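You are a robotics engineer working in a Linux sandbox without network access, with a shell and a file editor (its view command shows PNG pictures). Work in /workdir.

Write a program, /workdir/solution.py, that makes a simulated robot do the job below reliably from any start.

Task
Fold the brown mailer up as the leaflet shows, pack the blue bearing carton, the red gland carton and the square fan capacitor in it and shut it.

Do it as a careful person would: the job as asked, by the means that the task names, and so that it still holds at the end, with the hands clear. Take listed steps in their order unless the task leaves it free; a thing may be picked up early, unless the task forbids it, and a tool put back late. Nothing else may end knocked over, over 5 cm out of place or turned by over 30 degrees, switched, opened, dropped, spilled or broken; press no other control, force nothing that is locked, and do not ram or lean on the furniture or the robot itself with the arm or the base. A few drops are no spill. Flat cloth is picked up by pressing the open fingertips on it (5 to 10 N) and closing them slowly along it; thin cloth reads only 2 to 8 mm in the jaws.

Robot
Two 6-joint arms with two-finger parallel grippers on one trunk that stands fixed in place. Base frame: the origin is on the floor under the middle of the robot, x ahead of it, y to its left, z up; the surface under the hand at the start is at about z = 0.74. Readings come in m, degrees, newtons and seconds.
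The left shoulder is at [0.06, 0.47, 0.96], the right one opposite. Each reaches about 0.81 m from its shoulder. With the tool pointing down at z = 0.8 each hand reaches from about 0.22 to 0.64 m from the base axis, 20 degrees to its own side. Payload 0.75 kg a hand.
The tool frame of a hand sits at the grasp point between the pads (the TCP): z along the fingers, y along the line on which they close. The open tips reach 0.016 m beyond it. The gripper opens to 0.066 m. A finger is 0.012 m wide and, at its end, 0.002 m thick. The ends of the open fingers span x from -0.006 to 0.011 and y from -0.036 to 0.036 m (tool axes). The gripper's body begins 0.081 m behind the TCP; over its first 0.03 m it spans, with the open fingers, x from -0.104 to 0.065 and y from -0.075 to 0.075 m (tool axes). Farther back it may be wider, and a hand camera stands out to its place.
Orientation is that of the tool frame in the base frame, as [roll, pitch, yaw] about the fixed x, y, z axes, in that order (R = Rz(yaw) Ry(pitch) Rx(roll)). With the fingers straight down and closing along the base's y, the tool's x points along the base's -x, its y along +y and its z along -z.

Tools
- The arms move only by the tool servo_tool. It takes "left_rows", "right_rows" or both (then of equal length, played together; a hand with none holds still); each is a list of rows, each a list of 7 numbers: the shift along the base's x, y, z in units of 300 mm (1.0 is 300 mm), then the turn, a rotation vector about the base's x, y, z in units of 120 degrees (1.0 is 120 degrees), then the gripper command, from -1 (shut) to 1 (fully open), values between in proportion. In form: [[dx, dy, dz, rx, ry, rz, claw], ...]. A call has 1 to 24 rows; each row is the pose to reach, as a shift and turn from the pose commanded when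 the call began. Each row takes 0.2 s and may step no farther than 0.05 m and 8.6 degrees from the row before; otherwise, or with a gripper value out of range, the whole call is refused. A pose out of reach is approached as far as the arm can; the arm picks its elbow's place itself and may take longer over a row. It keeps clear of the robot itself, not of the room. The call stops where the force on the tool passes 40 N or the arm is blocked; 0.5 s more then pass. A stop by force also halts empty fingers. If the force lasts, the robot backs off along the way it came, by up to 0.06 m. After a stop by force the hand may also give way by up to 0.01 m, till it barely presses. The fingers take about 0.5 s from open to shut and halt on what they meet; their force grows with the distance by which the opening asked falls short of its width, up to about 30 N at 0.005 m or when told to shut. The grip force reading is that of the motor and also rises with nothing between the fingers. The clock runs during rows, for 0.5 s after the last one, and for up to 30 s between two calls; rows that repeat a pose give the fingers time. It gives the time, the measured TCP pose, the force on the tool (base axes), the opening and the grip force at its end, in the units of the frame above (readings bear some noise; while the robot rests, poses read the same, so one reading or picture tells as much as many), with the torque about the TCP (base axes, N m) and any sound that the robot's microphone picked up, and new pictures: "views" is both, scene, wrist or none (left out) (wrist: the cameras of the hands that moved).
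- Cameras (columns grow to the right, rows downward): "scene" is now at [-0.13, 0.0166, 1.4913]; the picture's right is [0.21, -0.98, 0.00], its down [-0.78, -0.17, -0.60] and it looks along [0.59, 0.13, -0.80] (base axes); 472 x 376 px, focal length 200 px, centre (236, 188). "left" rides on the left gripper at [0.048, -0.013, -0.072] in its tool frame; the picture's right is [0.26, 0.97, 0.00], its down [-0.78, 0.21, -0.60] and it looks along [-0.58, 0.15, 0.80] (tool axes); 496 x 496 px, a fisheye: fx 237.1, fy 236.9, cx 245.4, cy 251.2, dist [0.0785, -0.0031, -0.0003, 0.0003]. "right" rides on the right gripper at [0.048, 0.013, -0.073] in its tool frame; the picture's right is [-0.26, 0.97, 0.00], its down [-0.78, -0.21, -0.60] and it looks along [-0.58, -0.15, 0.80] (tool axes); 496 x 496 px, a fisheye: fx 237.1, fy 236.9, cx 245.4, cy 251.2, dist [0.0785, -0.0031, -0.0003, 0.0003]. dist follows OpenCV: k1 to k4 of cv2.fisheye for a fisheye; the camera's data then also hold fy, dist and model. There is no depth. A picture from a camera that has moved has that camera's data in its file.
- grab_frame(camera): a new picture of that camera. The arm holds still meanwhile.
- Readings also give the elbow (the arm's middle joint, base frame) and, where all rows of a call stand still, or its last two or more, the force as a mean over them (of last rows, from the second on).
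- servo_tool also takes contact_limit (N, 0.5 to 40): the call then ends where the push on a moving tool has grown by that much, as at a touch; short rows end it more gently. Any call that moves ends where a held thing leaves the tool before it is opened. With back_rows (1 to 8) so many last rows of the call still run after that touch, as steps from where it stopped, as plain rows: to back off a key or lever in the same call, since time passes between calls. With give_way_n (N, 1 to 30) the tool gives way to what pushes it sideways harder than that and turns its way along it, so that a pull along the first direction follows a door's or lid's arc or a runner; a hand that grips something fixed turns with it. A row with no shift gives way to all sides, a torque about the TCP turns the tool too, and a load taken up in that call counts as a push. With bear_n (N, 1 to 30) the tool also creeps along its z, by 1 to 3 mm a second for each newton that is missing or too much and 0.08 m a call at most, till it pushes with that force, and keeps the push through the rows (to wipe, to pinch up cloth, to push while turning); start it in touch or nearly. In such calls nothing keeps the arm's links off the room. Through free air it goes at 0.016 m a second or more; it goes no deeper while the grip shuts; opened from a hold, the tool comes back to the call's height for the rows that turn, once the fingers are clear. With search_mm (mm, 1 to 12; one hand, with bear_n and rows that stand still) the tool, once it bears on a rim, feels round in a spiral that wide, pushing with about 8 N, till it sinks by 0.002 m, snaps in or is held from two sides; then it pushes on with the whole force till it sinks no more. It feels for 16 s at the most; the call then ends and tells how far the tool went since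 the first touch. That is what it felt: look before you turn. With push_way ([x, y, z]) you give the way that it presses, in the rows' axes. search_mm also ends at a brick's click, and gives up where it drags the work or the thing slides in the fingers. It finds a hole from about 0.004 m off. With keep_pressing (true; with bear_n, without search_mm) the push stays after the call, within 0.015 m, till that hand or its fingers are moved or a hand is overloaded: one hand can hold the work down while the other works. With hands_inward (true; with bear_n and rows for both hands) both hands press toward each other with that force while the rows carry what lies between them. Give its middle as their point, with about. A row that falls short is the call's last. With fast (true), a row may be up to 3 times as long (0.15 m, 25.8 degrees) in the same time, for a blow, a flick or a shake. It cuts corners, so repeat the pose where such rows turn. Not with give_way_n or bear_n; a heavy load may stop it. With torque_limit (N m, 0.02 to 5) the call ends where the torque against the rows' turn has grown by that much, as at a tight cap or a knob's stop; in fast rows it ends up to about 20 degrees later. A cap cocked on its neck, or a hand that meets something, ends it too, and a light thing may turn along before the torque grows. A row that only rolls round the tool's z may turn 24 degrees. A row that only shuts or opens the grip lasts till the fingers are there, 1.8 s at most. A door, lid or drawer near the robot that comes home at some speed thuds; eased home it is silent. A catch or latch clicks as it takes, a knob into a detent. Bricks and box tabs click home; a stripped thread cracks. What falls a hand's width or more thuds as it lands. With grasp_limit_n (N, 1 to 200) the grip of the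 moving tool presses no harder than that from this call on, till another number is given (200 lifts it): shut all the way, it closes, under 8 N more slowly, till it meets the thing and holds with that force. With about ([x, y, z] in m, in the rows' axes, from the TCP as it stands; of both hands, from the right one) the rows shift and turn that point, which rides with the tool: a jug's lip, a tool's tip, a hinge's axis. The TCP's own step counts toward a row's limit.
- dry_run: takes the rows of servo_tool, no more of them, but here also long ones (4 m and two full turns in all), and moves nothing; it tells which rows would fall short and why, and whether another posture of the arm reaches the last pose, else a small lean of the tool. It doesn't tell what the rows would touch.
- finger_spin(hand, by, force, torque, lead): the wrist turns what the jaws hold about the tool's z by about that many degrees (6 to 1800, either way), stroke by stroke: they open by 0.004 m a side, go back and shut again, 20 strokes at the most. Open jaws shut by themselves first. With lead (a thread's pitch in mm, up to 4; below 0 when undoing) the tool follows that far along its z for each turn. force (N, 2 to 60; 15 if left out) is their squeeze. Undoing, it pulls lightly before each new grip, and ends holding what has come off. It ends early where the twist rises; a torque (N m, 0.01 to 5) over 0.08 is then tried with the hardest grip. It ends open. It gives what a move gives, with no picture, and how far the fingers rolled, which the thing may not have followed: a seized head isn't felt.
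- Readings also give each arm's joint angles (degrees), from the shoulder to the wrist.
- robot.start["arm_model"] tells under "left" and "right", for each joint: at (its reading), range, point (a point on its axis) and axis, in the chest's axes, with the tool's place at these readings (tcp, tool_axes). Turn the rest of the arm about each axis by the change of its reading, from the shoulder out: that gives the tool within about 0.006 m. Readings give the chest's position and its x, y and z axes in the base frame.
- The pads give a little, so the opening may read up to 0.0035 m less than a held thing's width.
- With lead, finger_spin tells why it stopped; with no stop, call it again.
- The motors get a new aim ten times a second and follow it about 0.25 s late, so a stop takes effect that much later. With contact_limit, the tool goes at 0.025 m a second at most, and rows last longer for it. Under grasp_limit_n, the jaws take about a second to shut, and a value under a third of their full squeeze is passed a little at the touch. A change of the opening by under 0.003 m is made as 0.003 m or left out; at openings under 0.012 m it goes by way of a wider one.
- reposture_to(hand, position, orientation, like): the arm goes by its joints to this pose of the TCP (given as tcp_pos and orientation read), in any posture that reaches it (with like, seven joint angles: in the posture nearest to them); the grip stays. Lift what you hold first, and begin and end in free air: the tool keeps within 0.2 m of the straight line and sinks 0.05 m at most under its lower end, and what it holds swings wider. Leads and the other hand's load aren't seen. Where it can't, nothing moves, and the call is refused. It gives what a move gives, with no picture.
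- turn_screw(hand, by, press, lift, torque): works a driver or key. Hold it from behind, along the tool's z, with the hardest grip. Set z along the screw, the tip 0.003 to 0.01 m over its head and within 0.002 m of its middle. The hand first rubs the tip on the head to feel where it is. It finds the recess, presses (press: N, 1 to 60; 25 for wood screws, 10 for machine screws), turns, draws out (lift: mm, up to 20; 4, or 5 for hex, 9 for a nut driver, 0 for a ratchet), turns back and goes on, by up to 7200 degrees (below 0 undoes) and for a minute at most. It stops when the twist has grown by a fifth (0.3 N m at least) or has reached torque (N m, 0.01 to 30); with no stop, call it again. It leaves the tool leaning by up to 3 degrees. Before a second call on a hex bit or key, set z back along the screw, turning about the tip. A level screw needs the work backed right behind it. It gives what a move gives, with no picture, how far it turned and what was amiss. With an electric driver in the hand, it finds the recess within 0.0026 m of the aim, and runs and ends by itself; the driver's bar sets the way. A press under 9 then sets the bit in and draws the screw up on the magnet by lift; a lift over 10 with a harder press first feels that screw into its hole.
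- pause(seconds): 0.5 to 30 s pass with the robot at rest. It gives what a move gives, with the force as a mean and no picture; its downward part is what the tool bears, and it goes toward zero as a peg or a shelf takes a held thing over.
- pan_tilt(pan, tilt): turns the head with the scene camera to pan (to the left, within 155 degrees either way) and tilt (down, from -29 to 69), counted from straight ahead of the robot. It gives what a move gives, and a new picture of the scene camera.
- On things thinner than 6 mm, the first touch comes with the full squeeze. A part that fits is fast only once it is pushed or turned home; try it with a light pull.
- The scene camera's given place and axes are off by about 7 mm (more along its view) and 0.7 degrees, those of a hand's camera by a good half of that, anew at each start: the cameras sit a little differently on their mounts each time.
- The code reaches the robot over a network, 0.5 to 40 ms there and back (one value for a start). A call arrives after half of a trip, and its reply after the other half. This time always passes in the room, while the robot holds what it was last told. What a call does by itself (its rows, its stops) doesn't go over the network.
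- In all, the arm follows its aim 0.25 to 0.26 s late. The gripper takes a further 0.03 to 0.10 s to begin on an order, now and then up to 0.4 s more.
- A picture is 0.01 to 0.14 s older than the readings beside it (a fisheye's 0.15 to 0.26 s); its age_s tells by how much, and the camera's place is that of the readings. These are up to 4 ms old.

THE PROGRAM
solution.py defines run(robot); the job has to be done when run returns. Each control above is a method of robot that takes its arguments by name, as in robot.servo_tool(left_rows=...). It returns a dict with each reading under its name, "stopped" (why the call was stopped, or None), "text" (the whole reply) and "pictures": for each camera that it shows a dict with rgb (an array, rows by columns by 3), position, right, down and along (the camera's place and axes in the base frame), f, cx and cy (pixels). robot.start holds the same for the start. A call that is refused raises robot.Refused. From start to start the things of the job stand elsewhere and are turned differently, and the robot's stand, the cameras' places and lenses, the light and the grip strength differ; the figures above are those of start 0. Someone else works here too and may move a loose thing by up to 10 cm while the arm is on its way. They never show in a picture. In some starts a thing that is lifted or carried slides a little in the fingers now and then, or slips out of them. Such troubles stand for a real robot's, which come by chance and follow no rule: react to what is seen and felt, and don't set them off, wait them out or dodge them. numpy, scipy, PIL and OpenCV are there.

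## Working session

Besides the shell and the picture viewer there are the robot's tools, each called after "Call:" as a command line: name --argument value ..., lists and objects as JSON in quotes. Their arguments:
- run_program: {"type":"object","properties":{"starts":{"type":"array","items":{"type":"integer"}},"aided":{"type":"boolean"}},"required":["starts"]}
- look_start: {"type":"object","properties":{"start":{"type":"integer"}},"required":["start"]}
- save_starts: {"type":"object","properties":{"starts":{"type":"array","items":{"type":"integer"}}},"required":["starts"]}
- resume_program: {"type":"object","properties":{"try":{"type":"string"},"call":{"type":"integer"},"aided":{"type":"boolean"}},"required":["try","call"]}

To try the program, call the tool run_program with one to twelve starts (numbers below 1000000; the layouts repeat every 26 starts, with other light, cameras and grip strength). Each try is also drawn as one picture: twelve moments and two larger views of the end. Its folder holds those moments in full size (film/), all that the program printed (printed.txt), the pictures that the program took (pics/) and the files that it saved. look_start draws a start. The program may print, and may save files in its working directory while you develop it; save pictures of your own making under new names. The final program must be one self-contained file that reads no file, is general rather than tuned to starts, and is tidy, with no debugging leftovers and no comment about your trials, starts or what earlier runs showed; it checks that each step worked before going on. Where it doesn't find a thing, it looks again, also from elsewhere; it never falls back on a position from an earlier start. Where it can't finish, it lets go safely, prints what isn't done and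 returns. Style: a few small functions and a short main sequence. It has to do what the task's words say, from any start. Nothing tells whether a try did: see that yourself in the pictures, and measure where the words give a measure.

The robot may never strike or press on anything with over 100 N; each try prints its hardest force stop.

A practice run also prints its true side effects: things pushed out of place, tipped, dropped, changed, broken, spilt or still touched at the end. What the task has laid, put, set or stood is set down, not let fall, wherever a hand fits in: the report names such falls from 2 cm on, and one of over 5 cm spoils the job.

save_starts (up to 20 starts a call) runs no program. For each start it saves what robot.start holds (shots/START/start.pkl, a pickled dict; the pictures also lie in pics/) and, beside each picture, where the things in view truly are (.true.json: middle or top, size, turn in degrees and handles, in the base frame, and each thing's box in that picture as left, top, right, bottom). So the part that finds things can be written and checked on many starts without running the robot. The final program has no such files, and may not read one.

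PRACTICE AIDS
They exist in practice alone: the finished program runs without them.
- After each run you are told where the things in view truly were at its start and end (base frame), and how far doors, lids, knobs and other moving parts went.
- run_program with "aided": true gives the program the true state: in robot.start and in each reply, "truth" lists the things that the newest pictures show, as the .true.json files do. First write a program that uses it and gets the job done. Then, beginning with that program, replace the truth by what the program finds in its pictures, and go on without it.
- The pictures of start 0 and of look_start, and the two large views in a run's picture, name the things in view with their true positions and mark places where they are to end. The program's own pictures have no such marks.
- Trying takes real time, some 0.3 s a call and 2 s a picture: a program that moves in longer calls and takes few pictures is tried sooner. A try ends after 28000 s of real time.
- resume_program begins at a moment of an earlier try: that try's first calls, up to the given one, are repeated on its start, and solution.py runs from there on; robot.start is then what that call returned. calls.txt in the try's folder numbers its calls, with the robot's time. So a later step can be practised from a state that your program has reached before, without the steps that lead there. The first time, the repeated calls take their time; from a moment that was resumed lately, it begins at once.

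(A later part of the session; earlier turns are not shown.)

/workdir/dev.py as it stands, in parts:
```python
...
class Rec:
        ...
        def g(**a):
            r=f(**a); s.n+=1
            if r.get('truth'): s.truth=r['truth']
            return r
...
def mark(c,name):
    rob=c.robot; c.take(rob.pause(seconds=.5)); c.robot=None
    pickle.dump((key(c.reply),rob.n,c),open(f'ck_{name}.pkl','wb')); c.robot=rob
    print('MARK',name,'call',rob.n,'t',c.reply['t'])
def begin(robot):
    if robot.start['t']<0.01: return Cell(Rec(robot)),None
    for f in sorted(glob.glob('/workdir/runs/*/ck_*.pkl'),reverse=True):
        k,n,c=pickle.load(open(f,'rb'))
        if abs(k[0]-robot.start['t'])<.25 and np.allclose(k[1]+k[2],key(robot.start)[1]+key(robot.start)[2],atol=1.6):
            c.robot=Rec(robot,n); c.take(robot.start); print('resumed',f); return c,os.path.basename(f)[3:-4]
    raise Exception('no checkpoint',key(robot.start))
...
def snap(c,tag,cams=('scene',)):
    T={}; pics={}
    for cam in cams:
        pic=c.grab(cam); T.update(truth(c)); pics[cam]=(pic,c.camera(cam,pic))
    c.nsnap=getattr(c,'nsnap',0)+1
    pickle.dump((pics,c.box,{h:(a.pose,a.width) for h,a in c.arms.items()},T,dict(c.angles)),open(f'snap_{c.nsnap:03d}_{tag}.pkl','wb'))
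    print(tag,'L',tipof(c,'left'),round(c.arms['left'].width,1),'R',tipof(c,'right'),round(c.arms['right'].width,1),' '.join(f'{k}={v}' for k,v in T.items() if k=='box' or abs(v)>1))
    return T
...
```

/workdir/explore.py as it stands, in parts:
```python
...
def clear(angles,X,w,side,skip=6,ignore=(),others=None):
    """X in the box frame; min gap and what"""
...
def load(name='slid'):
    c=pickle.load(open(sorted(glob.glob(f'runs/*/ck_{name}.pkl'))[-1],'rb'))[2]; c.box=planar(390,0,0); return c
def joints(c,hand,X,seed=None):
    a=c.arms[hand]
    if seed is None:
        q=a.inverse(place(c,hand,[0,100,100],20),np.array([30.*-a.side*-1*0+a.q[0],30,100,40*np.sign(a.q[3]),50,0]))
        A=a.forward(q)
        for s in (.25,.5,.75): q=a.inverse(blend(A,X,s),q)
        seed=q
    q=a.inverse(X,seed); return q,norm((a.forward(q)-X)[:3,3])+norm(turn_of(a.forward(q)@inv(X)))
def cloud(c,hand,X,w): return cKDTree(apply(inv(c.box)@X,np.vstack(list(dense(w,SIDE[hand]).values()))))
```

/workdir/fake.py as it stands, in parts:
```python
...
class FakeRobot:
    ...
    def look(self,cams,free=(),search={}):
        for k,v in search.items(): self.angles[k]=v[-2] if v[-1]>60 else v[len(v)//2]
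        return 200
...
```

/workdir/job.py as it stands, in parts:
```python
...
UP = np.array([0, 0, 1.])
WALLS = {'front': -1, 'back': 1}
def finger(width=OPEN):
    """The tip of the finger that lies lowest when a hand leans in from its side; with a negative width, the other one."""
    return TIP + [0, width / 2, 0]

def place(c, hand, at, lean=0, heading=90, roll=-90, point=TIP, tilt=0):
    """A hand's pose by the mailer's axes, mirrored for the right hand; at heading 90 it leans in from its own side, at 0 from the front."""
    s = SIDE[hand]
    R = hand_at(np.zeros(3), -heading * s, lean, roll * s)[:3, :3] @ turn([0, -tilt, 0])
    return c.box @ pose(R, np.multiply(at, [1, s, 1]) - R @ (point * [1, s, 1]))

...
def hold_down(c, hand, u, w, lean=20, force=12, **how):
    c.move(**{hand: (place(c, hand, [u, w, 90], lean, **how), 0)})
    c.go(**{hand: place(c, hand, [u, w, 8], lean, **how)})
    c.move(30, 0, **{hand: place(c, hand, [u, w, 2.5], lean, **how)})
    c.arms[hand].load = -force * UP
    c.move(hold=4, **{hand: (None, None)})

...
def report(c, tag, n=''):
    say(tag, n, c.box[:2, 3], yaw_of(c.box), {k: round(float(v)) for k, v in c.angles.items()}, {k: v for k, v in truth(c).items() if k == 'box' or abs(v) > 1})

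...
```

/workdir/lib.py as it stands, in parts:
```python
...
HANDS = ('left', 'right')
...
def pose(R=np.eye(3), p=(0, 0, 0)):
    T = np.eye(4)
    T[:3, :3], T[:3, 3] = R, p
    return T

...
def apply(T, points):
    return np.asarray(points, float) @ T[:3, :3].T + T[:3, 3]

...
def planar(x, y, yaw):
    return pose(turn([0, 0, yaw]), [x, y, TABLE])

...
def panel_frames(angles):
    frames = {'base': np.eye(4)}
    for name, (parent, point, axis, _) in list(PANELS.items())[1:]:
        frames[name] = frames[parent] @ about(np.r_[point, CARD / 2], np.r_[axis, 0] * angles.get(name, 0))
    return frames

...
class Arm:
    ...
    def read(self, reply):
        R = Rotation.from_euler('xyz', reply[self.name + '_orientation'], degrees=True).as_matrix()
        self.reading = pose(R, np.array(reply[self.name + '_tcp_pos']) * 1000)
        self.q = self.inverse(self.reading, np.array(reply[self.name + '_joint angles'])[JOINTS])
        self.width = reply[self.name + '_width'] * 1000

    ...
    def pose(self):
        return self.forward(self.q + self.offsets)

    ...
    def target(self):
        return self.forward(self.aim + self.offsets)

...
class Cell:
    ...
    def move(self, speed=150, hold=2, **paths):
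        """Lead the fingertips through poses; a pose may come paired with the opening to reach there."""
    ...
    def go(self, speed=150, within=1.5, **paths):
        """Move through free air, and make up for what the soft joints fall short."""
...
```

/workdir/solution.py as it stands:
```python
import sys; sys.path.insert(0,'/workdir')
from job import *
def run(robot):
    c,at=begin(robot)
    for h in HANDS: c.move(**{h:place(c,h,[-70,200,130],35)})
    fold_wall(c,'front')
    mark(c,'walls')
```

View /workdir/v/a.png

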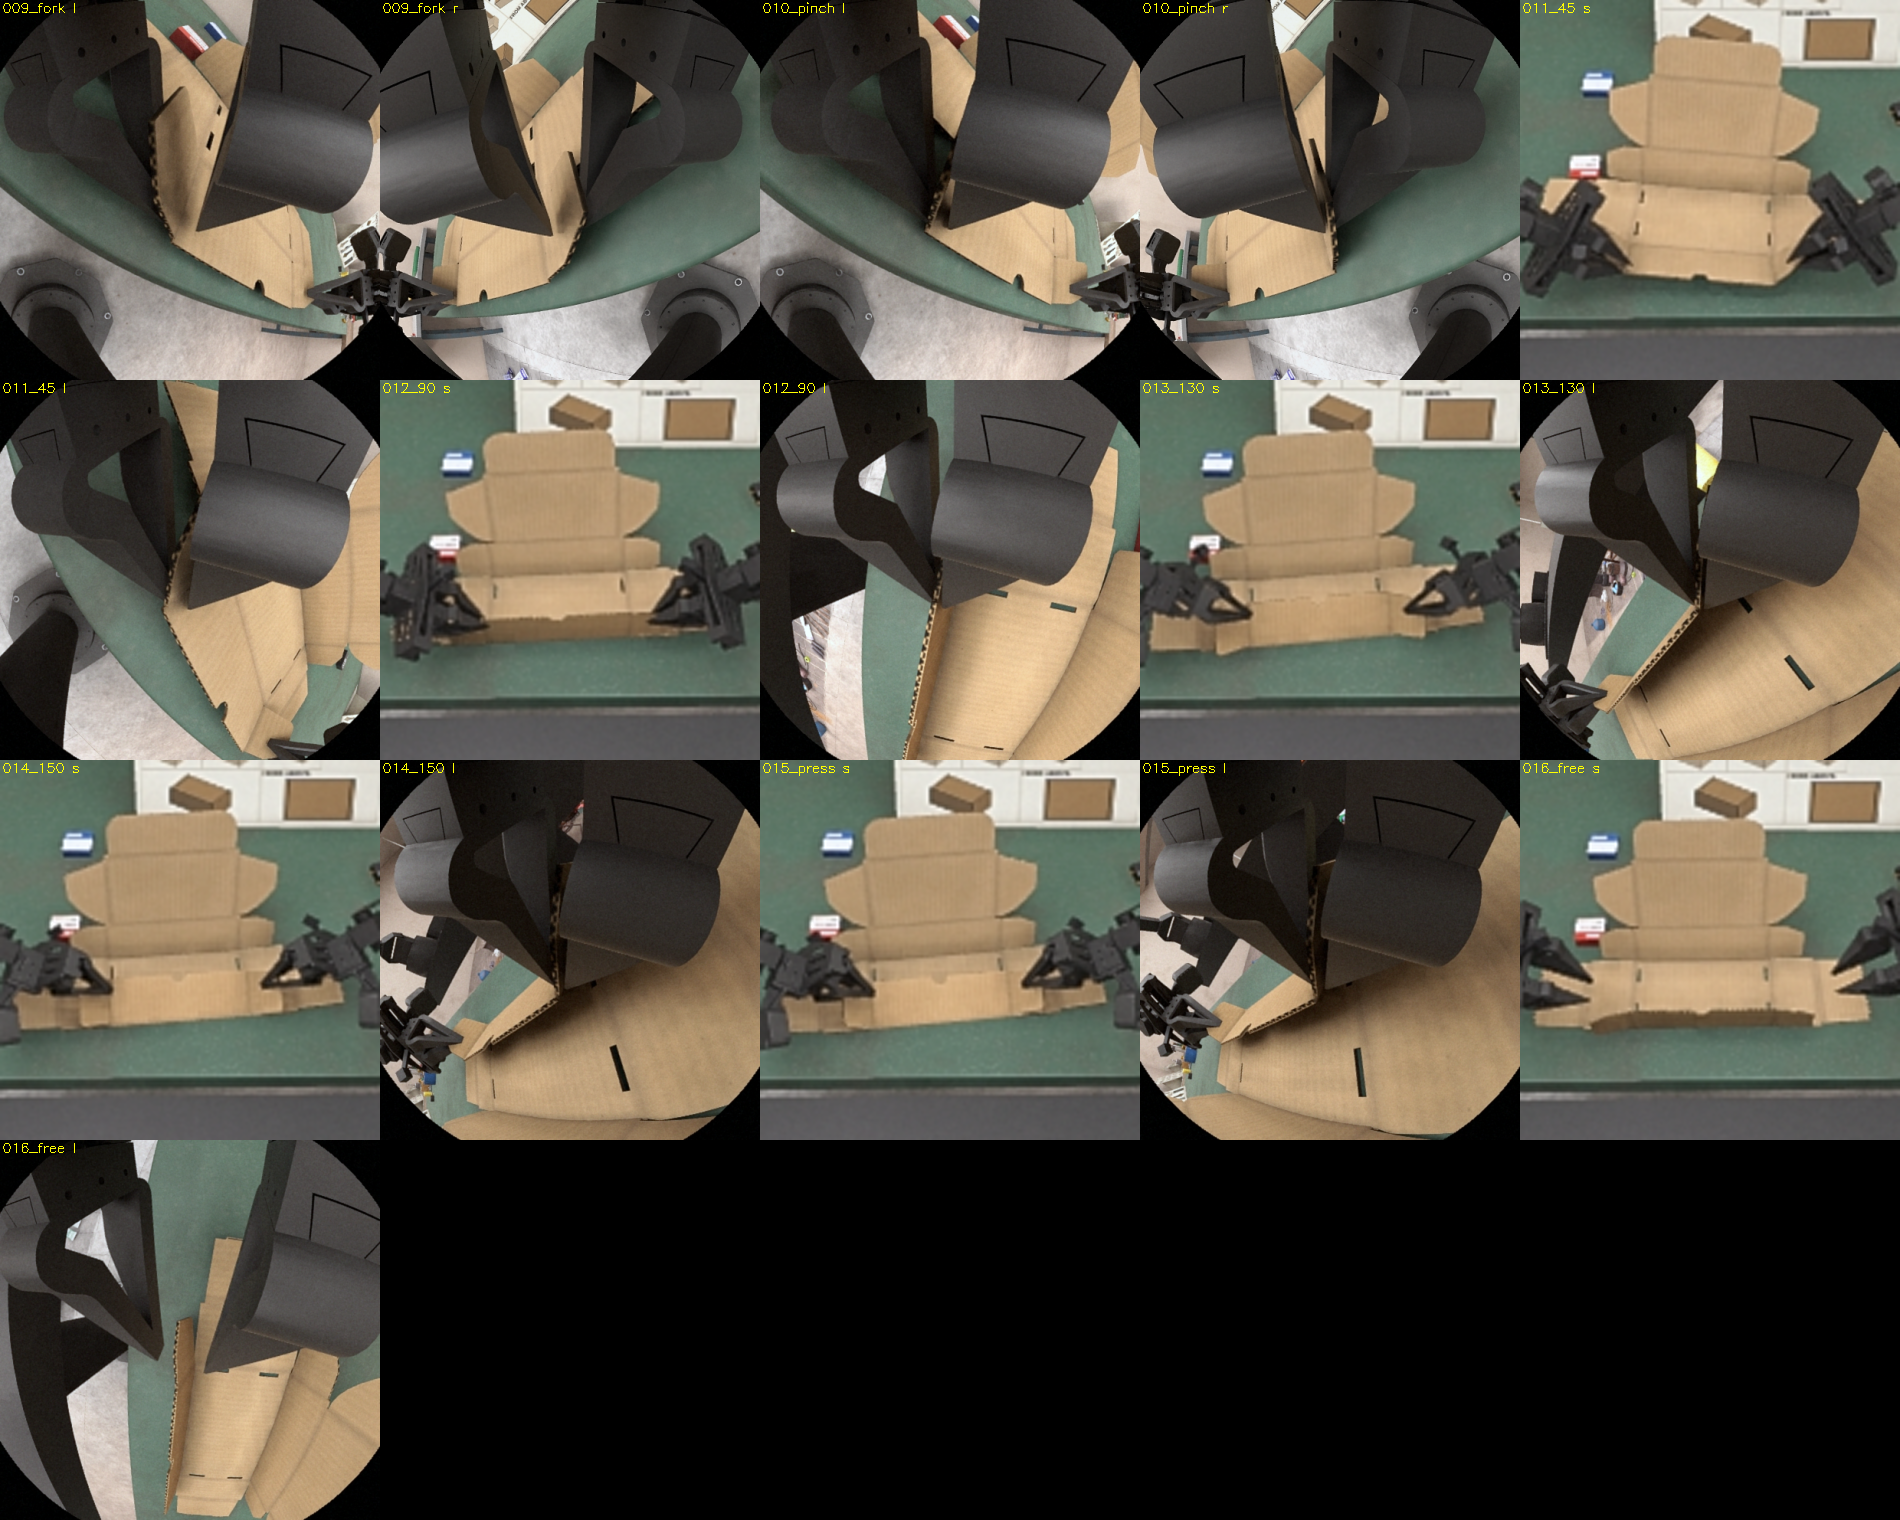

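```bash
cd /workdir
cat > t5.py <<'E'
from explore import *
c=load('walls')
A={'front':80,'back':80}
h='left';s=1
rel=lambda X:inv(c.box)@X
print('holder')
for lean in (10,15,20):
  for tilt in (20,25,30):
    X=place(c,'right',[0,35,2.5],lean,tilt=tilt)
    print(lean,tilt,clear({**A,'right outer':90,'right top':90,'right inner':90,'right front ear':90,'right back ear':90},rel(X),0,-1),joints(c,'right',X)[0])
H=cloud(c,'right',place(c,'right',[0,35,2.5],15,tilt=25),0)
print('pry')
for tilt in (0,15,25):
  for a in (0,20,35):
    X=place(c,h,[0,166.7,2.5],1.8-a,point=finger(-62),tilt=tilt); print(tilt,a,clear(A,rel(X),62,1,others=H))
def ear_tip(wall,bend,d,hgt,ang=80):
    F=panel_frames({wall:ang,f'left {wall} ear':bend})[f'left {wall} ear']
    return apply(F,[WALLS[wall]*(56.5+hgt),95+d,-3])
for wall in WALLS:
  print(wall)
  for lean,head,tilt in ((48,90,0),(48,90,15),(45,90,25),(35,90,25)):
    out=[]
    for b in (-25,0,45,90,125,145,160):
      X=place(c,h,ear_tip(wall,b,38,28),lean,head,tilt=tilt); out.append(clear({**A,f'left {wall} ear':b},rel(X),0,1,ignore=[f'left {wall} ear'],others=H))
    print(lean,head,tilt,out,joints(c,h,X)[0])
E
python3 t5.py
```

```text
holder
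10 20 (1, 'rail/right top') [ 57.   43.1  87.5 -21.8  32.1  75.6]
10 25 (0, 'rail/right front ear') [ 58.9  42.8  89.9 -33.9  30.2  88.1]
10 30 (0, 'finger/front') [ 60.8  42.9  91.9 -46.7  29.9 101.5]
15 20 (0, 'rail/right front ear') [ 55.9  41.5  91.8 -20.5  24.7  75.5]
15 25 (0, 'fish/front') [ 57.8  41.3  94.  -36.4  23.   92.2]
15 30 (0, 'finger/front') [ 59.8  41.5  95.8 -53.   23.5 109.7]
20 20 (0, 'rail/right front ear') [ 54.6  40.4  95.7 -18.1  17.3  74.2]
20 25 (0, 'fish/front') [ 56.7  40.2  97.8 -41.6  15.9  98.8]
20 30 (0, 'finger/front') [ 58.8  40.6  99.4 -64.3  17.7 122.7]
pry
0 0 (29, 'rail/left wing')
0 20 (0, 'd405/left wing')
0 35 (0, 'd405/left wing')
15 0 (24, 'finger/left front ear')
15 20 (0, 'd405/left wing')
15 35 (0, 'd405/left wing')
25 0 (11, 'finger/left front ear')
25 20 (0, 'rail/left front ear')
25 35 (0, 'rail/front')
front
48 90 0 [(28, 'rail/table'), (31, 'rail/table'), (34, 'rail/left inner'), (26, 'd405/left wing'), (3, 'd405/left wing'), (0, 'd405/left wing'), (3, 'd405/left wing')] [ 40.8  35.3 112.6  95.5  34.5 -44.6]
48 90 15 [(21, 'rail/table'), (24, 'rail/table'), (29, 'rail/table'), (26, 'finger/front'), (13, 'finger/front'), (2, 'finger/front'), (0, 'finger/front')] [ 47.5  32.5 121.2 139.3  26.9 -80.8]
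45 90 25 [(20, 'rail/table'), (23, 'rail/table'), (28, 'rail/table'), (18, 'finger/front'), (4, 'finger/front'), (0, 'finger/front'), (0, 'finger/front')] [  53.8   31.8  123.4  175.    25.3 -110.2]
35 90 25 [(36, 'finger/front'), (38, 'finger/front'), (29, 'finger/front'), (15, 'finger/front'), (4, 'finger/front'), (0, 'finger/front'), (0, 'finger/front')] [ 56.4  29.9 119.   18.6 -11.4  44.7]
back
48 90 0 [(1, 'rail/left wing'), (7, 'rail/left wing'), (2, 'rail/left wing'), (11, 'rail/left wing'), (4, 'd405/left wing'), (0, 'rail/left wing'), (0, 'rail/lid')] [ 33.4  43.3  94.1  76.2  39.7 -27.8]
48 90 15 [(3, 'rail/left wing'), (12, 'rail/left wing'), (26, 'rail/left inner'), (28, 'rail/left inner'), (16, 'd405/left wing'), (4, 'd405/left wing'), (0, 'd405/left wing')] [ 38.3  38.9 105.4 110.3  25.5 -57.3]
45 90 25 [(1, 'rail/left wing'), (17, 'rail/left wing'), (25, 'rail/left inner'), (16, 'fish/left front ear'), (7, 'fish/left front ear'), (10, 'fish/left front ear'), (2, 'd405/left wing')] [ 43.4  37.3 109.5 147.2  19.  -90.2]
35 90 25 [(0, 'rail/left wing'), (14, 'rail/left wing'), (30, 'fish/left front ear'), (19, 'fish/left front ear'), (13, 'fish/left front ear'), (6, 'd405/left wing'), (1, 'd405/left wing')] [ 46.   36.  105.3 134.4   4.6 -79.3]
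```

```bash
cd /workdir && cat >> job.py <<'E'

def on_panel(c, hand, name, u, w, off=0, **angles):
    """A point of the flat blank's underside, by the hand's mirrored axes, with the creases at these angles."""
    s = SIDE[hand]
    angles = {**c.angles, **{(key if key in PANELS else f'{hand} {key}').replace('_', ' '): a for key, a in angles.items()}}
    return apply(panel_frames(angles)[name if name in PANELS else f'{hand} {name}'], [u, s * w, -off]) * [1, s, 1]

def ear_poke(c, hand, wall, bend, out=38, up=0):
    at = on_panel(c, hand, wall + ' ear', WALLS[wall] * 84, 95 + out, 2, **{wall + '_ear': bend})
    return place(c, hand, at + up * UP, np.interp(bend, [0, 90], [55, 49]), tilt=np.interp(bend, [0, 110], [4, 13]))

def sweep_ear(c, hand, wall, most=138):
    c.move(**{hand: (ear_poke(c, hand, wall, -25, 75, 15), 0)})
    c.go(**{hand: ear_poke(c, hand, wall, -28, 42)})
    c.move(100, **{hand: [ear_poke(c, hand, wall, b) for b in np.linspace(-10, most, 11)]})
    snap(c, wall, ('scene', hand))
    c.move(**{hand: [ear_poke(c, hand, wall, b) for b in (110, 80, 50, 35)] + [ear_poke(c, hand, wall, 20, 75, 15)]})
    c.angles[f'{hand} {wall} ear'] = .555 * most - 10

def side_grip(c, hand, outer, fold, reach, lean=None, width=None, low=42):
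    """The upper fingertip on the inner wall and the lower one on the outer wall, or as near to it as `lean` and `width` allow."""
    angles = dict(outer=outer, top=fold / 2, inner=fold / 2)
    upper, lower = on_panel(c, hand, 'inner', 0, 168.2 + reach, **angles), on_panel(c, hand, 'outer', 0, 98.2 + low, **angles)
    if lean is None:
        lean, width = np.degrees(np.arctan2(upper[2] - lower[2], lower[1] - upper[1])), norm(upper - lower)
    return place(c, hand, upper, lean, point=finger(-width), tilt=np.interp(lean, [5, 45], [24, 4])), width

def side_path(c, hand):
    return [side_grip(c, hand, *a) for a in (
        (2, 6, 52, 45, 0), (10, 14, 46, 45, 0), (30, 26, 42, 47, 0), (45, 36, 40, 49, 20), (60, 50, 38, 50, 50), (75, 68, 38, 46, 52),
        (89, 90, 38), (91, 112, 38), (91, 135, 38), (91, 155, 38), (90, 170, 38), (90, 180, 38))]
E
cat > t5.py <<'E'
from explore import *
import itertools
c=load('walls'); c.angles={'front':80,'back':80}
A=dict(c.angles)
h='left';s=1
rel=lambda X:inv(c.box)@X
poses=[]
for wall in ('back','front'):
    out=[];q=None
    for b,o,up in ((-25,75,15),(-28,42,0),(0,38,0),(45,38,0),(90,38,0),(125,38,0),(138,38,0)):
      X=ear_poke(c,h,wall,b,o,up); q,e=joints(c,h,X,q); out.append((*clear({**A,f'left {wall} ear':max(b,-8)},rel(X),0,1,ignore=[f'left {wall} ear']),int(q[4]))); poses.append((X,0))
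    print(wall,out); A[f'left {wall} ear']=66
q=None
for (X,w),(o,f) in zip(side_path(c,h),[(2,6),(10,14),(30,26),(45,36),(60,50),(75,68),(89,90),(91,112),(91,135),(91,155),(90,170),(90,180)]):
    q,e=joints(c,h,X,q); e_=max(66,o)
    print(o,f,round(w),apply(rel(X),TIP),clear({**A,'left outer':o,'left top':f/2,'left inner':f/2,'left front ear':e_,'left back ear':e_},rel(X),w,1,ignore=['left inner','left outer','left top']),q,round(e)); poses.append((X,w))
W=cKDTree(np.vstack([cloud(c,h,X,w).data for X,w in poses]))
B={**c.angles,'right outer':90,'right top':90,'right inner':90,'right front ear':90,'right back ear':90}
res=[]
for u,w,lean,head,roll in itertools.product((-15,0),(10,25,40),(0,10,20,28),(0,30,60,90),range(-180,180,20)):
    X=place(c,'right',[u,w,2.5],lean,head,roll); g=clear(B,rel(X),0,-1,others=W)
    if g[0]>5:
        q,e=joints(c,'right',X)
        if e<1 and abs(q[5])<150 and q[4]>15: res.append((g,u,w,lean,head,roll,q))
for r in sorted(res,key=lambda r:-r[0][0])[:14]: print(r)
E
time python3 t5.py
```

```text
back [(25, 'rail/table', 49), (12, 'rail/table', 47), (15, 'rail/table', 46), (18, 'rail/left wing', 39), (28, 'rail/left inner', 31), (15, 'd405/left wing', 29), (7, 'd405/left wing', 28)]
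front [(25, 'rail/table', 48), (12, 'rail/table', 47), (15, 'rail/table', 46), (24, 'rail/table', 39), (28, 'finger/front', 32), (14, 'finger/front', 29), (5, 'finger/front', 29)]
2 6 0 [  0.  219.8  10.1] (17, 'rail/table') [ 17.1  33.3 123.5  87.6  40.9 -60.2] 0
10 14 0 [  0.  209.6  31.8] (39, 'rail/table') [ 18.8  29.6 123.4  84.7  40.4 -54.3] 0
30 26 0 [  0.  182.6  71.7] (63, 'fish/left inner') [ 22.2  24.3 122.1  81.9  41.  -45.4] 0
45 36 20 [  0.  160.3  84. ] (61, 'finger/left front ear') [ 24.9  24.  120.5  83.8  41.1 -43.7] 0
60 50 50 [  0.  134.8  80.1] (43, 'finger/left front ear') [ 28.2  26.3 118.1  87.3  39.9 -44.1] 0
75 68 52 [  0.  100.9  74.3] (18, 'finger/left front ear') [ 34.   28.1 112.7  81.5  34.2 -33.7] 0
89 90 52 [-0.  78.5 57.6] (8, 'finger/left front ear') [ 43.1  28.9 107.4  51.3  20.2   0.9] 0
91 112 45 [-0.  77.4 49.2] (6, 'finger/left front ear') [ 52.4  31.  100.6 -14.9  26.1  67. ] 0
91 135 36 [-0.  81.1 42.2] (4, 'finger/left front ear') [ 58.8  38.1  88.6 -30.9  48.2  77.7] 0
91 155 28 [-0.  86.2 37.7] (0, 'finger/left front ear') [ 62.3  49.7  70.4 -34.1  73.2  70.9] 0
90 170 23 [-0.  91.5 35.8] (0, 'rail/front') [ 64.5  63.5  50.1 -39.7  95.2  61.7] 0
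90 180 20 [-0.  94.8 35.1] (0, 'rail/front') [ 65.9  70.   28.  -49.1 113.5  48.5] 84
real	0m18.754s
user	0m18.811s
sys	0m0.094s
```

```bash
cd /workdir && python3 - <<'E'
s=open('job.py').read()
s=s.replace("""    upper, lower = on_panel(c, hand, 'inner', 0, 168.2 + reach, **angles), on_panel(c, hand, 'outer', 0, 98.2 + low, **angles)
""","""    upper = on_panel(c, hand, 'inner', 0, 168.2 + reach, **angles)
    lower = on_panel(c, hand, 'outer', 0, 98.2 + min(low, upper[2] - 4), **angles)
""")
open('job.py','w').write(s)
s=open('t5.py').read()
s=s.replace("ignore=['left inner','left outer','left top']","ignore=['left inner','left outer','left top','left front ear','left back ear']").replace("if g[0]>5","if g[0]>2")
open('t5.py','w').write(s)
E
time python3 t5.py
```

```text
back [(25, 'rail/table', 49), (12, 'rail/table', 47), (15, 'rail/table', 46), (18, 'rail/left wing', 39), (28, 'rail/left inner', 31), (15, 'd405/left wing', 29), (7, 'd405/left wing', 28)]
front [(25, 'rail/table', 48), (12, 'rail/table', 47), (15, 'rail/table', 46), (24, 'rail/table', 39), (28, 'finger/front', 32), (14, 'finger/front', 29), (5, 'finger/front', 29)]
2 6 0 [  0.  219.8  10.1] (17, 'rail/table') [ 17.1  33.3 123.5  87.6  40.9 -60.2] 0
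10 14 0 [  0.  209.6  31.8] (39, 'rail/table') [ 18.8  29.6 123.4  84.7  40.4 -54.3] 0
30 26 0 [  0.  182.6  71.7] (63, 'fish/left inner') [ 22.2  24.3 122.1  81.9  41.  -45.4] 0
45 36 20 [  0.  160.3  84. ] (66, 'fish/left inner') [ 24.9  24.  120.5  83.8  41.1 -43.7] 0
60 50 50 [  0.  134.8  80.1] (60, 'finger/left wing') [ 28.2  26.3 118.1  87.3  39.9 -44.1] 0
75 68 52 [  0.  100.9  74.3] (37, 'd405/left wing') [ 34.   28.1 112.7  81.5  34.2 -33.7] 0
89 90 52 [-0.  78.5 57.6] (17, 'd405/left wing') [ 43.1  28.9 107.4  51.3  20.2   0.9] 0
91 112 45 [-0.  77.4 49.2] (17, 'd405/tuck') [ 52.4  31.  100.6 -14.9  26.1  67. ] 0
91 135 36 [-0.  81.1 39.6] (26, 'd405/tuck') [ 56.9  34.8  95.7 -30.7  36.8  80.4] 0
91 155 26 [ 0.  86.4 30.6] (24, 'd405/tuck') [ 56.   34.8  98.1 -31.4  33.1  81.6] 0
90 170 17 [-0.  91.5 26.8] (20, 'd405/lid') [ 54.2  33.8 100.9 -28.2  28.3  78.9] 0
90 180 10 [ 0.  94.8 25.4] (14, 'd405/left wing') [ 51.2  32.4 104.2 -18.2  21.4  69.3] 0
((10, 'rail/lid'), -15, 40, 0, 30, -120, array([ 53.6,  50.4,  69. ,   0. ,  60.6, 143.5]))
((10, 'rail/lid'), -15, 40, 0, 90, -180, array([ 53.6,  50.4,  69. ,   0. ,  60.6, 143.5]))
((10, 'rail/right wing'), 0, 40, 10, 30, -120, array([ 53.9,  46.2,  78.3,  -5.5,  46.4, 147.3]))
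((9, 'fish/hand'), 0, 25, 10, 30, -120, array([ 54.9,  48.3,  74. ,  -5.5,  48.7, 148.1]))
((8, 'rail/right wing'), -15, 40, 10, 90, -180, array([ 51. ,  45.6,  79.7,   8.6,  47.2, 135.5]))
((7, 'rail/lid'), 0, 40, 10, 0, -80, array([ 55.5,  48.4,  73.8, -10.3,  52.6, 141.4]))
((6, 'rail/lid'), -15, 10, 20, 90, -180, array([ 50.6,  46. ,  81.2,  20.3,  38.8, 126.2]))
((6, 'fish/hand'), -15, 40, 10, 0, -80, array([ 56.9,  46.9,  76.8, -10.7,  51.3, 143.2]))
((6, 'fish/hand'), -15, 40, 10, 30, -120, array([ 55.3,  44.8,  81.2,  -6. ,  45.1, 149.1]))
((6, 'finger/right inner'), -15, 40, 10, 60, -140, array([ 53. ,  44.4,  82.1,   1.8,  43.6, 131.8]))
((5, 'fish/hand'), -15, 25, 10, 90, -180, array([ 52.1,  47.5,  75.7,   8.1,  49.1, 137.1]))
((5, 'rail/right top'), -15, 25, 20, 90, -180, array([ 49.4,  44.2,  84.9,  21.6,  37.3, 123.7]))
((4, 'fish/hand'), -15, 10, 10, 90, -180, array([ 53.1,  49.7,  71.3,   7.7,  51.2, 138.6]))
((4, 'fish/hand'), -15, 25, 10, 30, -120, array([ 56.2,  46.8,  77. ,  -6. ,  47.3, 149.9]))
real	0m30.534s
user	0m30.431s
sys	0m0.146s
```

```bash
cd /workdir && grep -n "def lift\|def friction\|def raise\|preload" -A14 job_old.py | head -50; ls runs/009_start12/ runs/010_start12 | head -5; sed -n 1,40p runs/010_start12/solution.py
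```

```text
runs/009_start12/:
calls.txt
ck_l1.pkl
ck_l2.pkl
film
import sys; sys.path.insert(0,'/workdir')
from dev import *
def fin(w,s): return TIP+[0,s*(w/2+2),0]
def run(robot):
    c,at=begin(robot); B=c.box
    P=lambda v,z,l=58:B@hand_at([0,v,z],-90,l,-90,fin(66,1))
    c.move(speed=30,right=B@hand_at([0,-20,-6],90,10))
    c.go(speed=30,within=.5,left=P(236,5))
    c.go(speed=20,within=.5,left=P(236,1))
    c.move(speed=20,left=[P(v,z) for v,z in ((233,.7),(226,.7),(226,8),(224,15),(220,25),(212,38))])
    c.move(speed=40,left=[P(195,45),P(180,45)]); snap(c,'held',('left',))
    c.move(speed=60,left=P(225,40)); snap(c,'free',('left',))
    mark(c,'l1')
    for v,z in ((165,42),(150,38),(135,25)):
        c.move(speed=60,left=[P(200,35),P(175,42),P(v,z)]); snap(c,'held',('left',))
        c.move(speed=60,left=[P(175,48),P(215,40)]); snap(c,'free',('left',))
    c.robot.pause(seconds=20); snap(c,'free20',('left','scene'))
    mark(c,'l2')
```

```bash
cd /workdir && cat > solution.py <<'E'
import sys; sys.path.insert(0,'/workdir')
from job import *
def run(robot):
    c,at=begin(robot)
    h,o='left','right'
    c.box=planar(386.5,10.5,0); c.angles.update(back=78,front=80)
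    c.move(**{k:place(c,k,[-40,220,130],35) for k in HANDS})
    report(c,'look',c.look(HANDS,['front','back']))
    hold_down(c,o,-8,32,12,14,heading=30,roll=-120)
    for wall in ('back','front'): sweep_ear(c,h,wall)
    snap(c,'ears',('scene','left'))
    mark(c,'ears')
E
python3 fake.py walls -v
```

```text
  sweep_ear:162 {'l finger/left back ear': 4}
  sweep_ear:163 {'l finger/left back ear': 6}
  sweep_ear:162 {'l finger/left front ear': 6}
  sweep_ear:163 {'l finger/left front ear': 0, 'l finger/front': 5}
MARK ears 15
```

Call:
resume_program --try "024_start12" --call 201 --aided true

```text
start 12: the program ran to its end; ended at 300 s after 28 calls; force stops 0; side effects: spares box is still touched; picture: runs/025_start12/film.png
truly, at the start (base frame, m): brown mailer middle [0.346, -0.017, 0.741], turned -84.0 degrees; blue bearing carton middle [0.673, 0.179, 0.748], turned -92.0 degrees; brown mailer inside top [0.35, -0.017, 0.743], turned -84.0 degrees; red gland carton middle [0.477, 0.211, 0.749], turned 100.0 degrees; square fan capacitor middle [0.595, -0.32, 0.748], turned 16.0 degrees; brown mailer right outer wall middle [0.358, -0.146, 0.741], turned to -0.0 degrees (shut 90.0, open 0.0); brown mailer right front ear middle [0.271, -0.145, 0.741], turned to -0.0 degrees (shut 90.0, open 0.0); brown mailer right wall top middle [0.362, -0.181, 0.741], turned to 0.0 degrees (shut 90.0, open 0.0); brown mailer right inner wall middle [0.365, -0.215, 0.741], turned to 0.0 degrees (shut 90.0, open 0.0); brown mailer right back ear middle [0.443, -0.128, 0.741], turned to 0.0 degrees (shut 90.0, open 0.0); brown mailer front wall middle [0.258, -0.026, 0.741], turned to -0.0 degrees (shut 90.0, open 0.0); brown mailer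 back wall middle [0.433, -0.009, 0.741], turned to -0.0 degrees (shut 90.0, open 0.0); brown mailer left outer wall middle [0.333, 0.112, 0.741], turned to -0.0 degrees (shut 90.0, open 0.0); brown mailer left wall top middle [0.33, 0.147, 0.741], turned to 0.0 degrees (shut 90.0, open 0.0); brown mailer left inner wall middle [0.326, 0.181, 0.741], turned to 0.0 degrees (shut 90.0, open 0.0); brown mailer right lid wing middle [0.53, -0.11, 0.741], turned to 0.0 degrees (shut 90.0, open 0.0)
truly, at the end (base frame, m): brown mailer middle [0.381, 0.011, 0.741], turned -90.0 degrees; blue bearing carton middle [0.673, 0.179, 0.748], turned -92.0 degrees; brown mailer inside top [0.385, 0.012, 0.743], turned -90.0 degrees; red gland carton middle [0.488, 0.18, 0.749], turned 91.0 degrees; square fan capacitor middle [0.595, -0.32, 0.748], turned 16.0 degrees; brown mailer front wall middle [0.318, 0.011, 0.772], turned to 77.1 degrees (shut 90.0, open 0.0); brown mailer left wall top middle [0.38, 0.176, 0.742], turned to 0.3 degrees (shut 90.0, open 0.0); brown mailer left inner wall middle [0.38, 0.211, 0.742], turned to 0.1 degrees (shut 90.0, open 0.0); brown mailer left front ear middle [0.34, 0.114, 0.776], turned to 72.3 degrees (shut 90.0, open 0.0); brown mailer left outer wall middle [0.38, 0.141, 0.742], turned to 0.1 degrees (shut 90.0, open 0.0); brown mailer back wall middle [0.448, 0.012, 0.772], turned to 71.7 degrees (shut 90.0, open 0.0); brown mailer right outer wall middle [0.382, -0.119, 0.742], turned to 0.2 degrees (shut 90.0, open 0.0); brown mailer right front ear middle [0.317, -0.109, 0.771], turned to -3.6 degrees (shut 90.0, open 0.0); brown mailer left back ear middle [0.424, 0.115, 0.778], turned to 71.0 degrees (shut 90.0, open 0.0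); brown mailer right back ear middle [0.45, -0.108, 0.769], turned to -5.3 degrees (shut 90.0, open 0.0); brown mailer right wall top middle [0.382, -0.153, 0.742], turned to 0.4 degrees (shut 90.0, open 0.0)
truly, parts that move: brown mailer right outer wall turns from 90 (shut) to 0 (open) degrees: -0 at the start, -0 to 3.8 on the way, 0.2 at the end; brown mailer right front ear turns from 90 (shut) to 0 (open) degrees: -0 at the start, -42.4 to 46.1 on the way, -3.6 at the end; brown mailer right wall top turns from 90 (shut) to 0 (open) degrees: 0 at the start, 0 to 0.4 on the way, 0.4 at the end; brown mailer right inner wall turns from 90 (shut) to 0 (open) degrees: 0 at the start, 0 to 0.2 on the way, 0.2 at the end; brown mailer right back ear turns from 90 (shut) to 0 (open) degrees: 0 at the start, -5.3 to 0 on the way, -5.3 at the end; brown mailer front wall turns from 90 (shut) to 0 (open) degrees: -0 at the start, -0.1 to 151.9 on the way, 77.1 at the end; brown mailer back wall turns from 90 (shut) to 0 (open) degrees: -0 at the start, -0 to 82 on the way, 71.7 at the end; brown mailer left outer wall turns from 90 (shut) to 0 (open) degrees: -0 at the start, -0.2 to 2.4 on the way, 0.1 at the end
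resumed /workdir/runs/024_start12/ck_walls.pkl
look 531 [387.9  10.2] 0.2 {'left back ear': -6, 'right back ear': -3, 'back': 78, 'left front ear': -9, 'right front ear': -2, 'front': 80} {'box': ([0.381, 0.012, 0.741], 0.0, 0), 'RfrontE': -3.6, 'LfrontE': -10.0, 'Rwing': 1.3, 'RbackE': -5.2, 'LbackE': -8.7}
back L [34.  66.6 36.1] 0.0 R [ -9.5 -33.6   2.4] 0.0 box=([0.381, 0.011, 0.741], 0.0, 0) LbackE=138.6 front=79.3 back=71.7 RfrontE=-3.6 LfrontE=-10.1 RbackE=-5.3
front L [-32.1  69.1  34.2] 0.0 R [ -9.5 -33.6   2.4] 0.0 box=([0.381, 0.011, 0.741], 0.0, 0) LfrontE=140.2 front=77.1 LbackE=71.1 back=71.7 RfrontE=-3.6 RbackE=-5.3
ears L [-38.8 166.   51.5] 0.0 R [ -9.5 -33.6   2.4] 0.0 box=([0.381, 0.011, 0.741], 0.0, 0) front=77.1 LfrontE=72.3 back=71.7 RfrontE=-3.6 LbackE=71.0 RbackE=-5.3
MARK ears call 229 t 300.0
```

```bash
cd /workdir
cat > solution.py <<'E'
import sys; sys.path.insert(0,'/workdir')
from job import *
def run(robot):
    c,at=begin(robot)
    h,o='left','right'
    c.angles.update(back=73,front=78)
    P=lambda w,z:place(c,h,[0,w,z],45)
    c.move(**{h:P(240,50)})
    c.go(**{h:P(238,8)})
    c.go(20,.6,**{h:P(237,4)})
    c.move(20,**{h:[P(w,z) for w,z in ((235,1.2),(224,1.2),(223,8),(220,16))]})
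    snap(c,'lift',('scene',h))
    for k,p in enumerate(side_path(c,h)[1:]):
        c.move(60,**{h:p})
        if k not in (0,2): snap(c,str(k),('scene',h))
    c.move(hold=4,**{h:(None,0)})
    snap(c,'shut',('scene',h)); print(c.reply['text'][-600:])
    c.move(hold=2,**{h:(None,30)})
    c.move(**{h:[c.arms[h].target@pose(p=[0,0,-60]),place(c,h,[-30,200,130],35)]})
    snap(c,'free',('scene',h))
    mark(c,'side1')
E
python3 fake.py ears
```

```text
  run:14 {'l dq': 16}
  run:14 {'l dq': 21, 'hands': 23}
  run:14 {'hands': 12}
  run:14 {'hands': 5}
  run:14 {'hands': 10}
  run:14 {'hands': 17}
  run:16 {'hands': 24}
dth: 0.0
left_grip_force: 24.6
left_joint angles: [23.3, 27.5, 0.0, 132.1, 106.3, 48.8, -66.9]
left_elbow: [0.236, 0.394, 1.1989]
right_tcp_pos: [0.3728, -0.0297, 0.7572]
right_orientation: [170.4, -5.9, 88.2]
right_contact_force: [0.1, -1.2, 16.4]
right_mean force: [0.66, -0.86, 16.52]
right_moment: [0.08, -0.12, 0.03]
right_width: 0.0
right_grip_force: 25.2
right_joint angles: [56.5, 46.4, 0.0, 78.2, -7.1, 45.5, 153.2]
right_elbow: [0.203, -0.255, 1.124]
chest position: [-0.0002, 0.0002, 0.96]
chest axes: [[1.0, 0.0, 0.0002], [0.0, 1.0, 0.0], [-0.0002, 0.0, 1.0]]
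head pan, tilt: [-0.4, 53.9]
  run:18 {'hands': 24}
  run:19 {'l dq': 18}
MARK side1 11
```

```bash
cd /workdir && sed -i "s/; print(c.reply\['text'\]\[-600:\])//" solution.py && cat solution.py | grep shut
```

```text
    snap(c,'shut',('scene',h))
```

Call:
resume_program --try "025_start12" --call 229 --aided true

```text
start 12: the program ran to its end; ended at 337 s after 47 calls; force stops 0; side effects: spares box is still touched; picture: runs/026_start12/film.png
truly, at the start (base frame, m): brown mailer middle [0.346, -0.017, 0.741], turned -84.0 degrees; blue bearing carton middle [0.673, 0.179, 0.748], turned -92.0 degrees; brown mailer inside top [0.35, -0.017, 0.743], turned -84.0 degrees; red gland carton middle [0.477, 0.211, 0.749], turned 100.0 degrees; square fan capacitor middle [0.595, -0.32, 0.748], turned 16.0 degrees; brown mailer right outer wall middle [0.358, -0.146, 0.741], turned to -0.0 degrees (shut 90.0, open 0.0); brown mailer right front ear middle [0.271, -0.145, 0.741], turned to -0.0 degrees (shut 90.0, open 0.0); brown mailer right wall top middle [0.362, -0.181, 0.741], turned to 0.0 degrees (shut 90.0, open 0.0); brown mailer right inner wall middle [0.365, -0.215, 0.741], turned to 0.0 degrees (shut 90.0, open 0.0); brown mailer right back ear middle [0.443, -0.128, 0.741], turned to 0.0 degrees (shut 90.0, open 0.0); brown mailer front wall middle [0.258, -0.026, 0.741], turned to -0.0 degrees (shut 90.0, open 0.0); brown mailer back wall middle [0.433, -0.009, 0.741], turned to -0.0 degrees (shut 90.0, open 0.0); brown mailer left outer wall middle [0.333, 0.112, 0.741], turned to -0.0 degrees (shut 90.0, open 0.0); brown mailer left wall top middle [0.33, 0.147, 0.741], turned to 0.0 degrees (shut 90.0,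 open 0.0); brown mailer left inner wall middle [0.326, 0.181, 0.741], turned to 0.0 degrees (shut 90.0, open 0.0); brown mailer right lid wing middle [0.53, -0.11, 0.741], turned to 0.0 degrees (shut 90.0, open 0.0)
truly, at the end (base frame, m): brown mailer middle [0.38, 0.012, 0.741], turned -89.0 degrees; blue bearing carton middle [0.673, 0.179, 0.748], turned -92.0 degrees; brown mailer inside top [0.384, 0.012, 0.743], turned -89.0 degrees; red gland carton middle [0.488, 0.18, 0.749], turned 91.0 degrees; square fan capacitor middle [0.595, -0.32, 0.748], turned 16.0 degrees; brown mailer front wall middle [0.318, 0.011, 0.772], turned to 79.9 degrees (shut 90.0, open 0.0); brown mailer back wall middle [0.447, 0.012, 0.772], turned to 71.7 degrees (shut 90.0, open 0.0); brown mailer right outer wall middle [0.382, -0.118, 0.742], turned to 0.1 degrees (shut 90.0, open 0.0); brown mailer right front ear middle [0.319, -0.109, 0.771], turned to -3.7 degrees (shut 90.0, open 0.0); brown mailer right back ear middle [0.45, -0.107, 0.769], turned to -5.3 degrees (shut 90.0, open 0.0); brown mailer right wall top middle [0.383, -0.153, 0.742], turned to 0.4 degrees (shut 90.0, open 0.0); brown mailer left inner wall middle [0.378, 0.211, 0.742], turned to -0.1 degrees (shut 90.0, open 0.0); brown mailer lid middle [0.474, 0.013, 0.853], turned to -0.1 degrees (shut 90.0, open 0.0); brown mailer left front ear middle [0.338, 0.119, 0.775], turned to 59.4 degrees (shut 90.0, open 0.0); brown mailer left wall top middle [0.378, 0.176, 0.742], turned to 0.1 degrees (shut 90.0, open 0.0); brown mailer left back ear middle [0.422, 0.115, 0.778], turned to 71.0 degrees (shut 90.0, open 0.0)
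truly, parts that move: brown mailer right outer wall turns from 90 (shut) to 0 (open) degrees: -0 at the start, -0 to 0.2 on the way, 0.1 at the end; brown mailer right front ear turns from 90 (shut) to 0 (open) degrees: -0 at the start, -3.7 to -0 on the way, -3.7 at the end; brown mailer right wall top turns from 90 (shut) to 0 (open) degrees: 0 at the start, 0 to 0.4 on the way, 0.4 at the end; brown mailer right inner wall turns from 90 (shut) to 0 (open) degrees: 0 at the start, 0 to 0.2 on the way, 0.2 at the end; brown mailer right back ear turns from 90 (shut) to 0 (open) degrees: 0 at the start, -5.3 to 0 on the way, -5.3 at the end; brown mailer front wall turns from 90 (shut) to 0 (open) degrees: -0 at the start, -0 to 86.7 on the way, 79.9 at the end; brown mailer back wall turns from 90 (shut) to 0 (open) degrees: -0 at the start, -0 to 77.6 on the way, 71.7 at the end; brown mailer left outer wall turns from 90 (shut) to 0 (open) degrees: -0 at the start, -0 to 0.5 on the way, 0.1 at the end
resumed /workdir/runs/025_start12/ck_ears.pkl
lift L [ -0.7 220.   16. ] 0.0 R [ -9.5 -33.8   2.4] 0.0 box=([0.381, 0.011, 0.741], 0.0, 0) front=77.1 back=71.7 RfrontE=-3.6 RbackE=-5.3 LbackE=71.0 LfrontE=72.3
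1 L [  0.4 181.5  72.5] 0.0 R [ -9.6 -33.8   2.4] 0.0 box=([0.381, 0.011, 0.741], 0.0, 0) front=77.1 back=71.7 RfrontE=-3.6 LbackE=71.0 LfrontE=72.3 RbackE=-5.3
3 L [  1.5 134.5  78.1] 50.0 R [ -9.6 -33.8   2.4] 0.0 box=([0.381, 0.011, 0.741], 0.0, 0) front=77.1 LbackE=71.0 LfrontE=72.3 back=71.7 RfrontE=-3.6 RbackE=-5.3
4 L [  0.9 100.7  72.2] 52.8 R [ -9.6 -33.8   2.4] 0.0 box=([0.381, 0.011, 0.741], 0.0, 0) LbackE=71.0 LfrontE=72.3 front=77.1 back=71.7 RfrontE=-3.6 RbackE=-5.3
5 L [ 0.9 77.9 54. ] 52.8 R [ -9.6 -33.8   2.4] 0.0 box=([0.381, 0.011, 0.741], 0.0, 0) LbackE=71.0 LfrontE=72.3 front=77.1 back=71.7 RfrontE=-3.6 RbackE=-5.3
6 L [ 0.7 78.3 46.8] 44.1 R [ -9.6 -33.8   2.4] 0.0 box=([0.381, 0.011, 0.741], 0.0, 0) LfrontE=72.3 LbackE=71.0 front=77.1 back=71.7 RfrontE=-3.6 RbackE=-5.3
7 L [ 2.2 83.1 39.1] 36.0 R [ -9.6 -33.8   2.4] 0.0 box=([0.381, 0.011, 0.741], 0.0, 0) LfrontE=70.9 LbackE=71.0 front=78.2 back=71.7 RfrontE=-3.6 RbackE=-5.3
8 L [ 8.6 90.  32.6] 26.2 R [ -9.6 -33.8   2.4] 0.0 box=([0.381, 0.011, 0.741], 0.0, 0) LbackE=71.0 LfrontE=67.6 front=86.1 back=71.7 RfrontE=-3.6 RbackE=-5.3
9 L [ 7.8 92.6 32.5] 16.4 R [ -9.9 -33.7   2.3] 0.0 box=([0.381, 0.011, 0.741], 1.0, 0) LbackE=71.0 LfrontE=68.0 front=86.5 back=71.7 RfrontE=-3.6 RbackE=-5.3
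10 L [ 6.7 95.4 32.1] 10.5 R [ -9.9 -33.7   2.4] 0.0 box=([0.38, 0.012, 0.741], 1.0, 0) LbackE=71.0 LfrontE=65.8 front=86.7 back=71.7 RfrontE=-3.6 RbackE=-5.3
shut L [ 7.  95.5 32.3] 0.0 R [-10.  -33.7   2.4] 0.0 box=([0.38, 0.012, 0.741], 1.0, 0) LbackE=71.0 LfrontE=72.6 front=84.5 back=71.7 RfrontE=-3.6 RbackE=-5.3
free L [-28.5 198.4 131.2] 30.1 R [-10.  -33.7   2.4] 0.0 box=([0.38, 0.012, 0.741], 1.0, 0) front=79.9 back=71.7 RfrontE=-3.7 RbackE=-5.3 LfrontE=59.4 LbackE=71.0
MARK side1 call 276 t 337.1
```

```bash
cd /workdir && python3 show.py 026 "[20,21,25,27]" 4 400 "" ; ls runs/026_start12/*.pkl | head -3; grep -c . runs/026_start12/calls.txt
```

```text
runs/026_start12/ck_side1.pkl
runs/026_start12/snap_020_lift.pkl
runs/026_start12/snap_021_1.pkl
276
```

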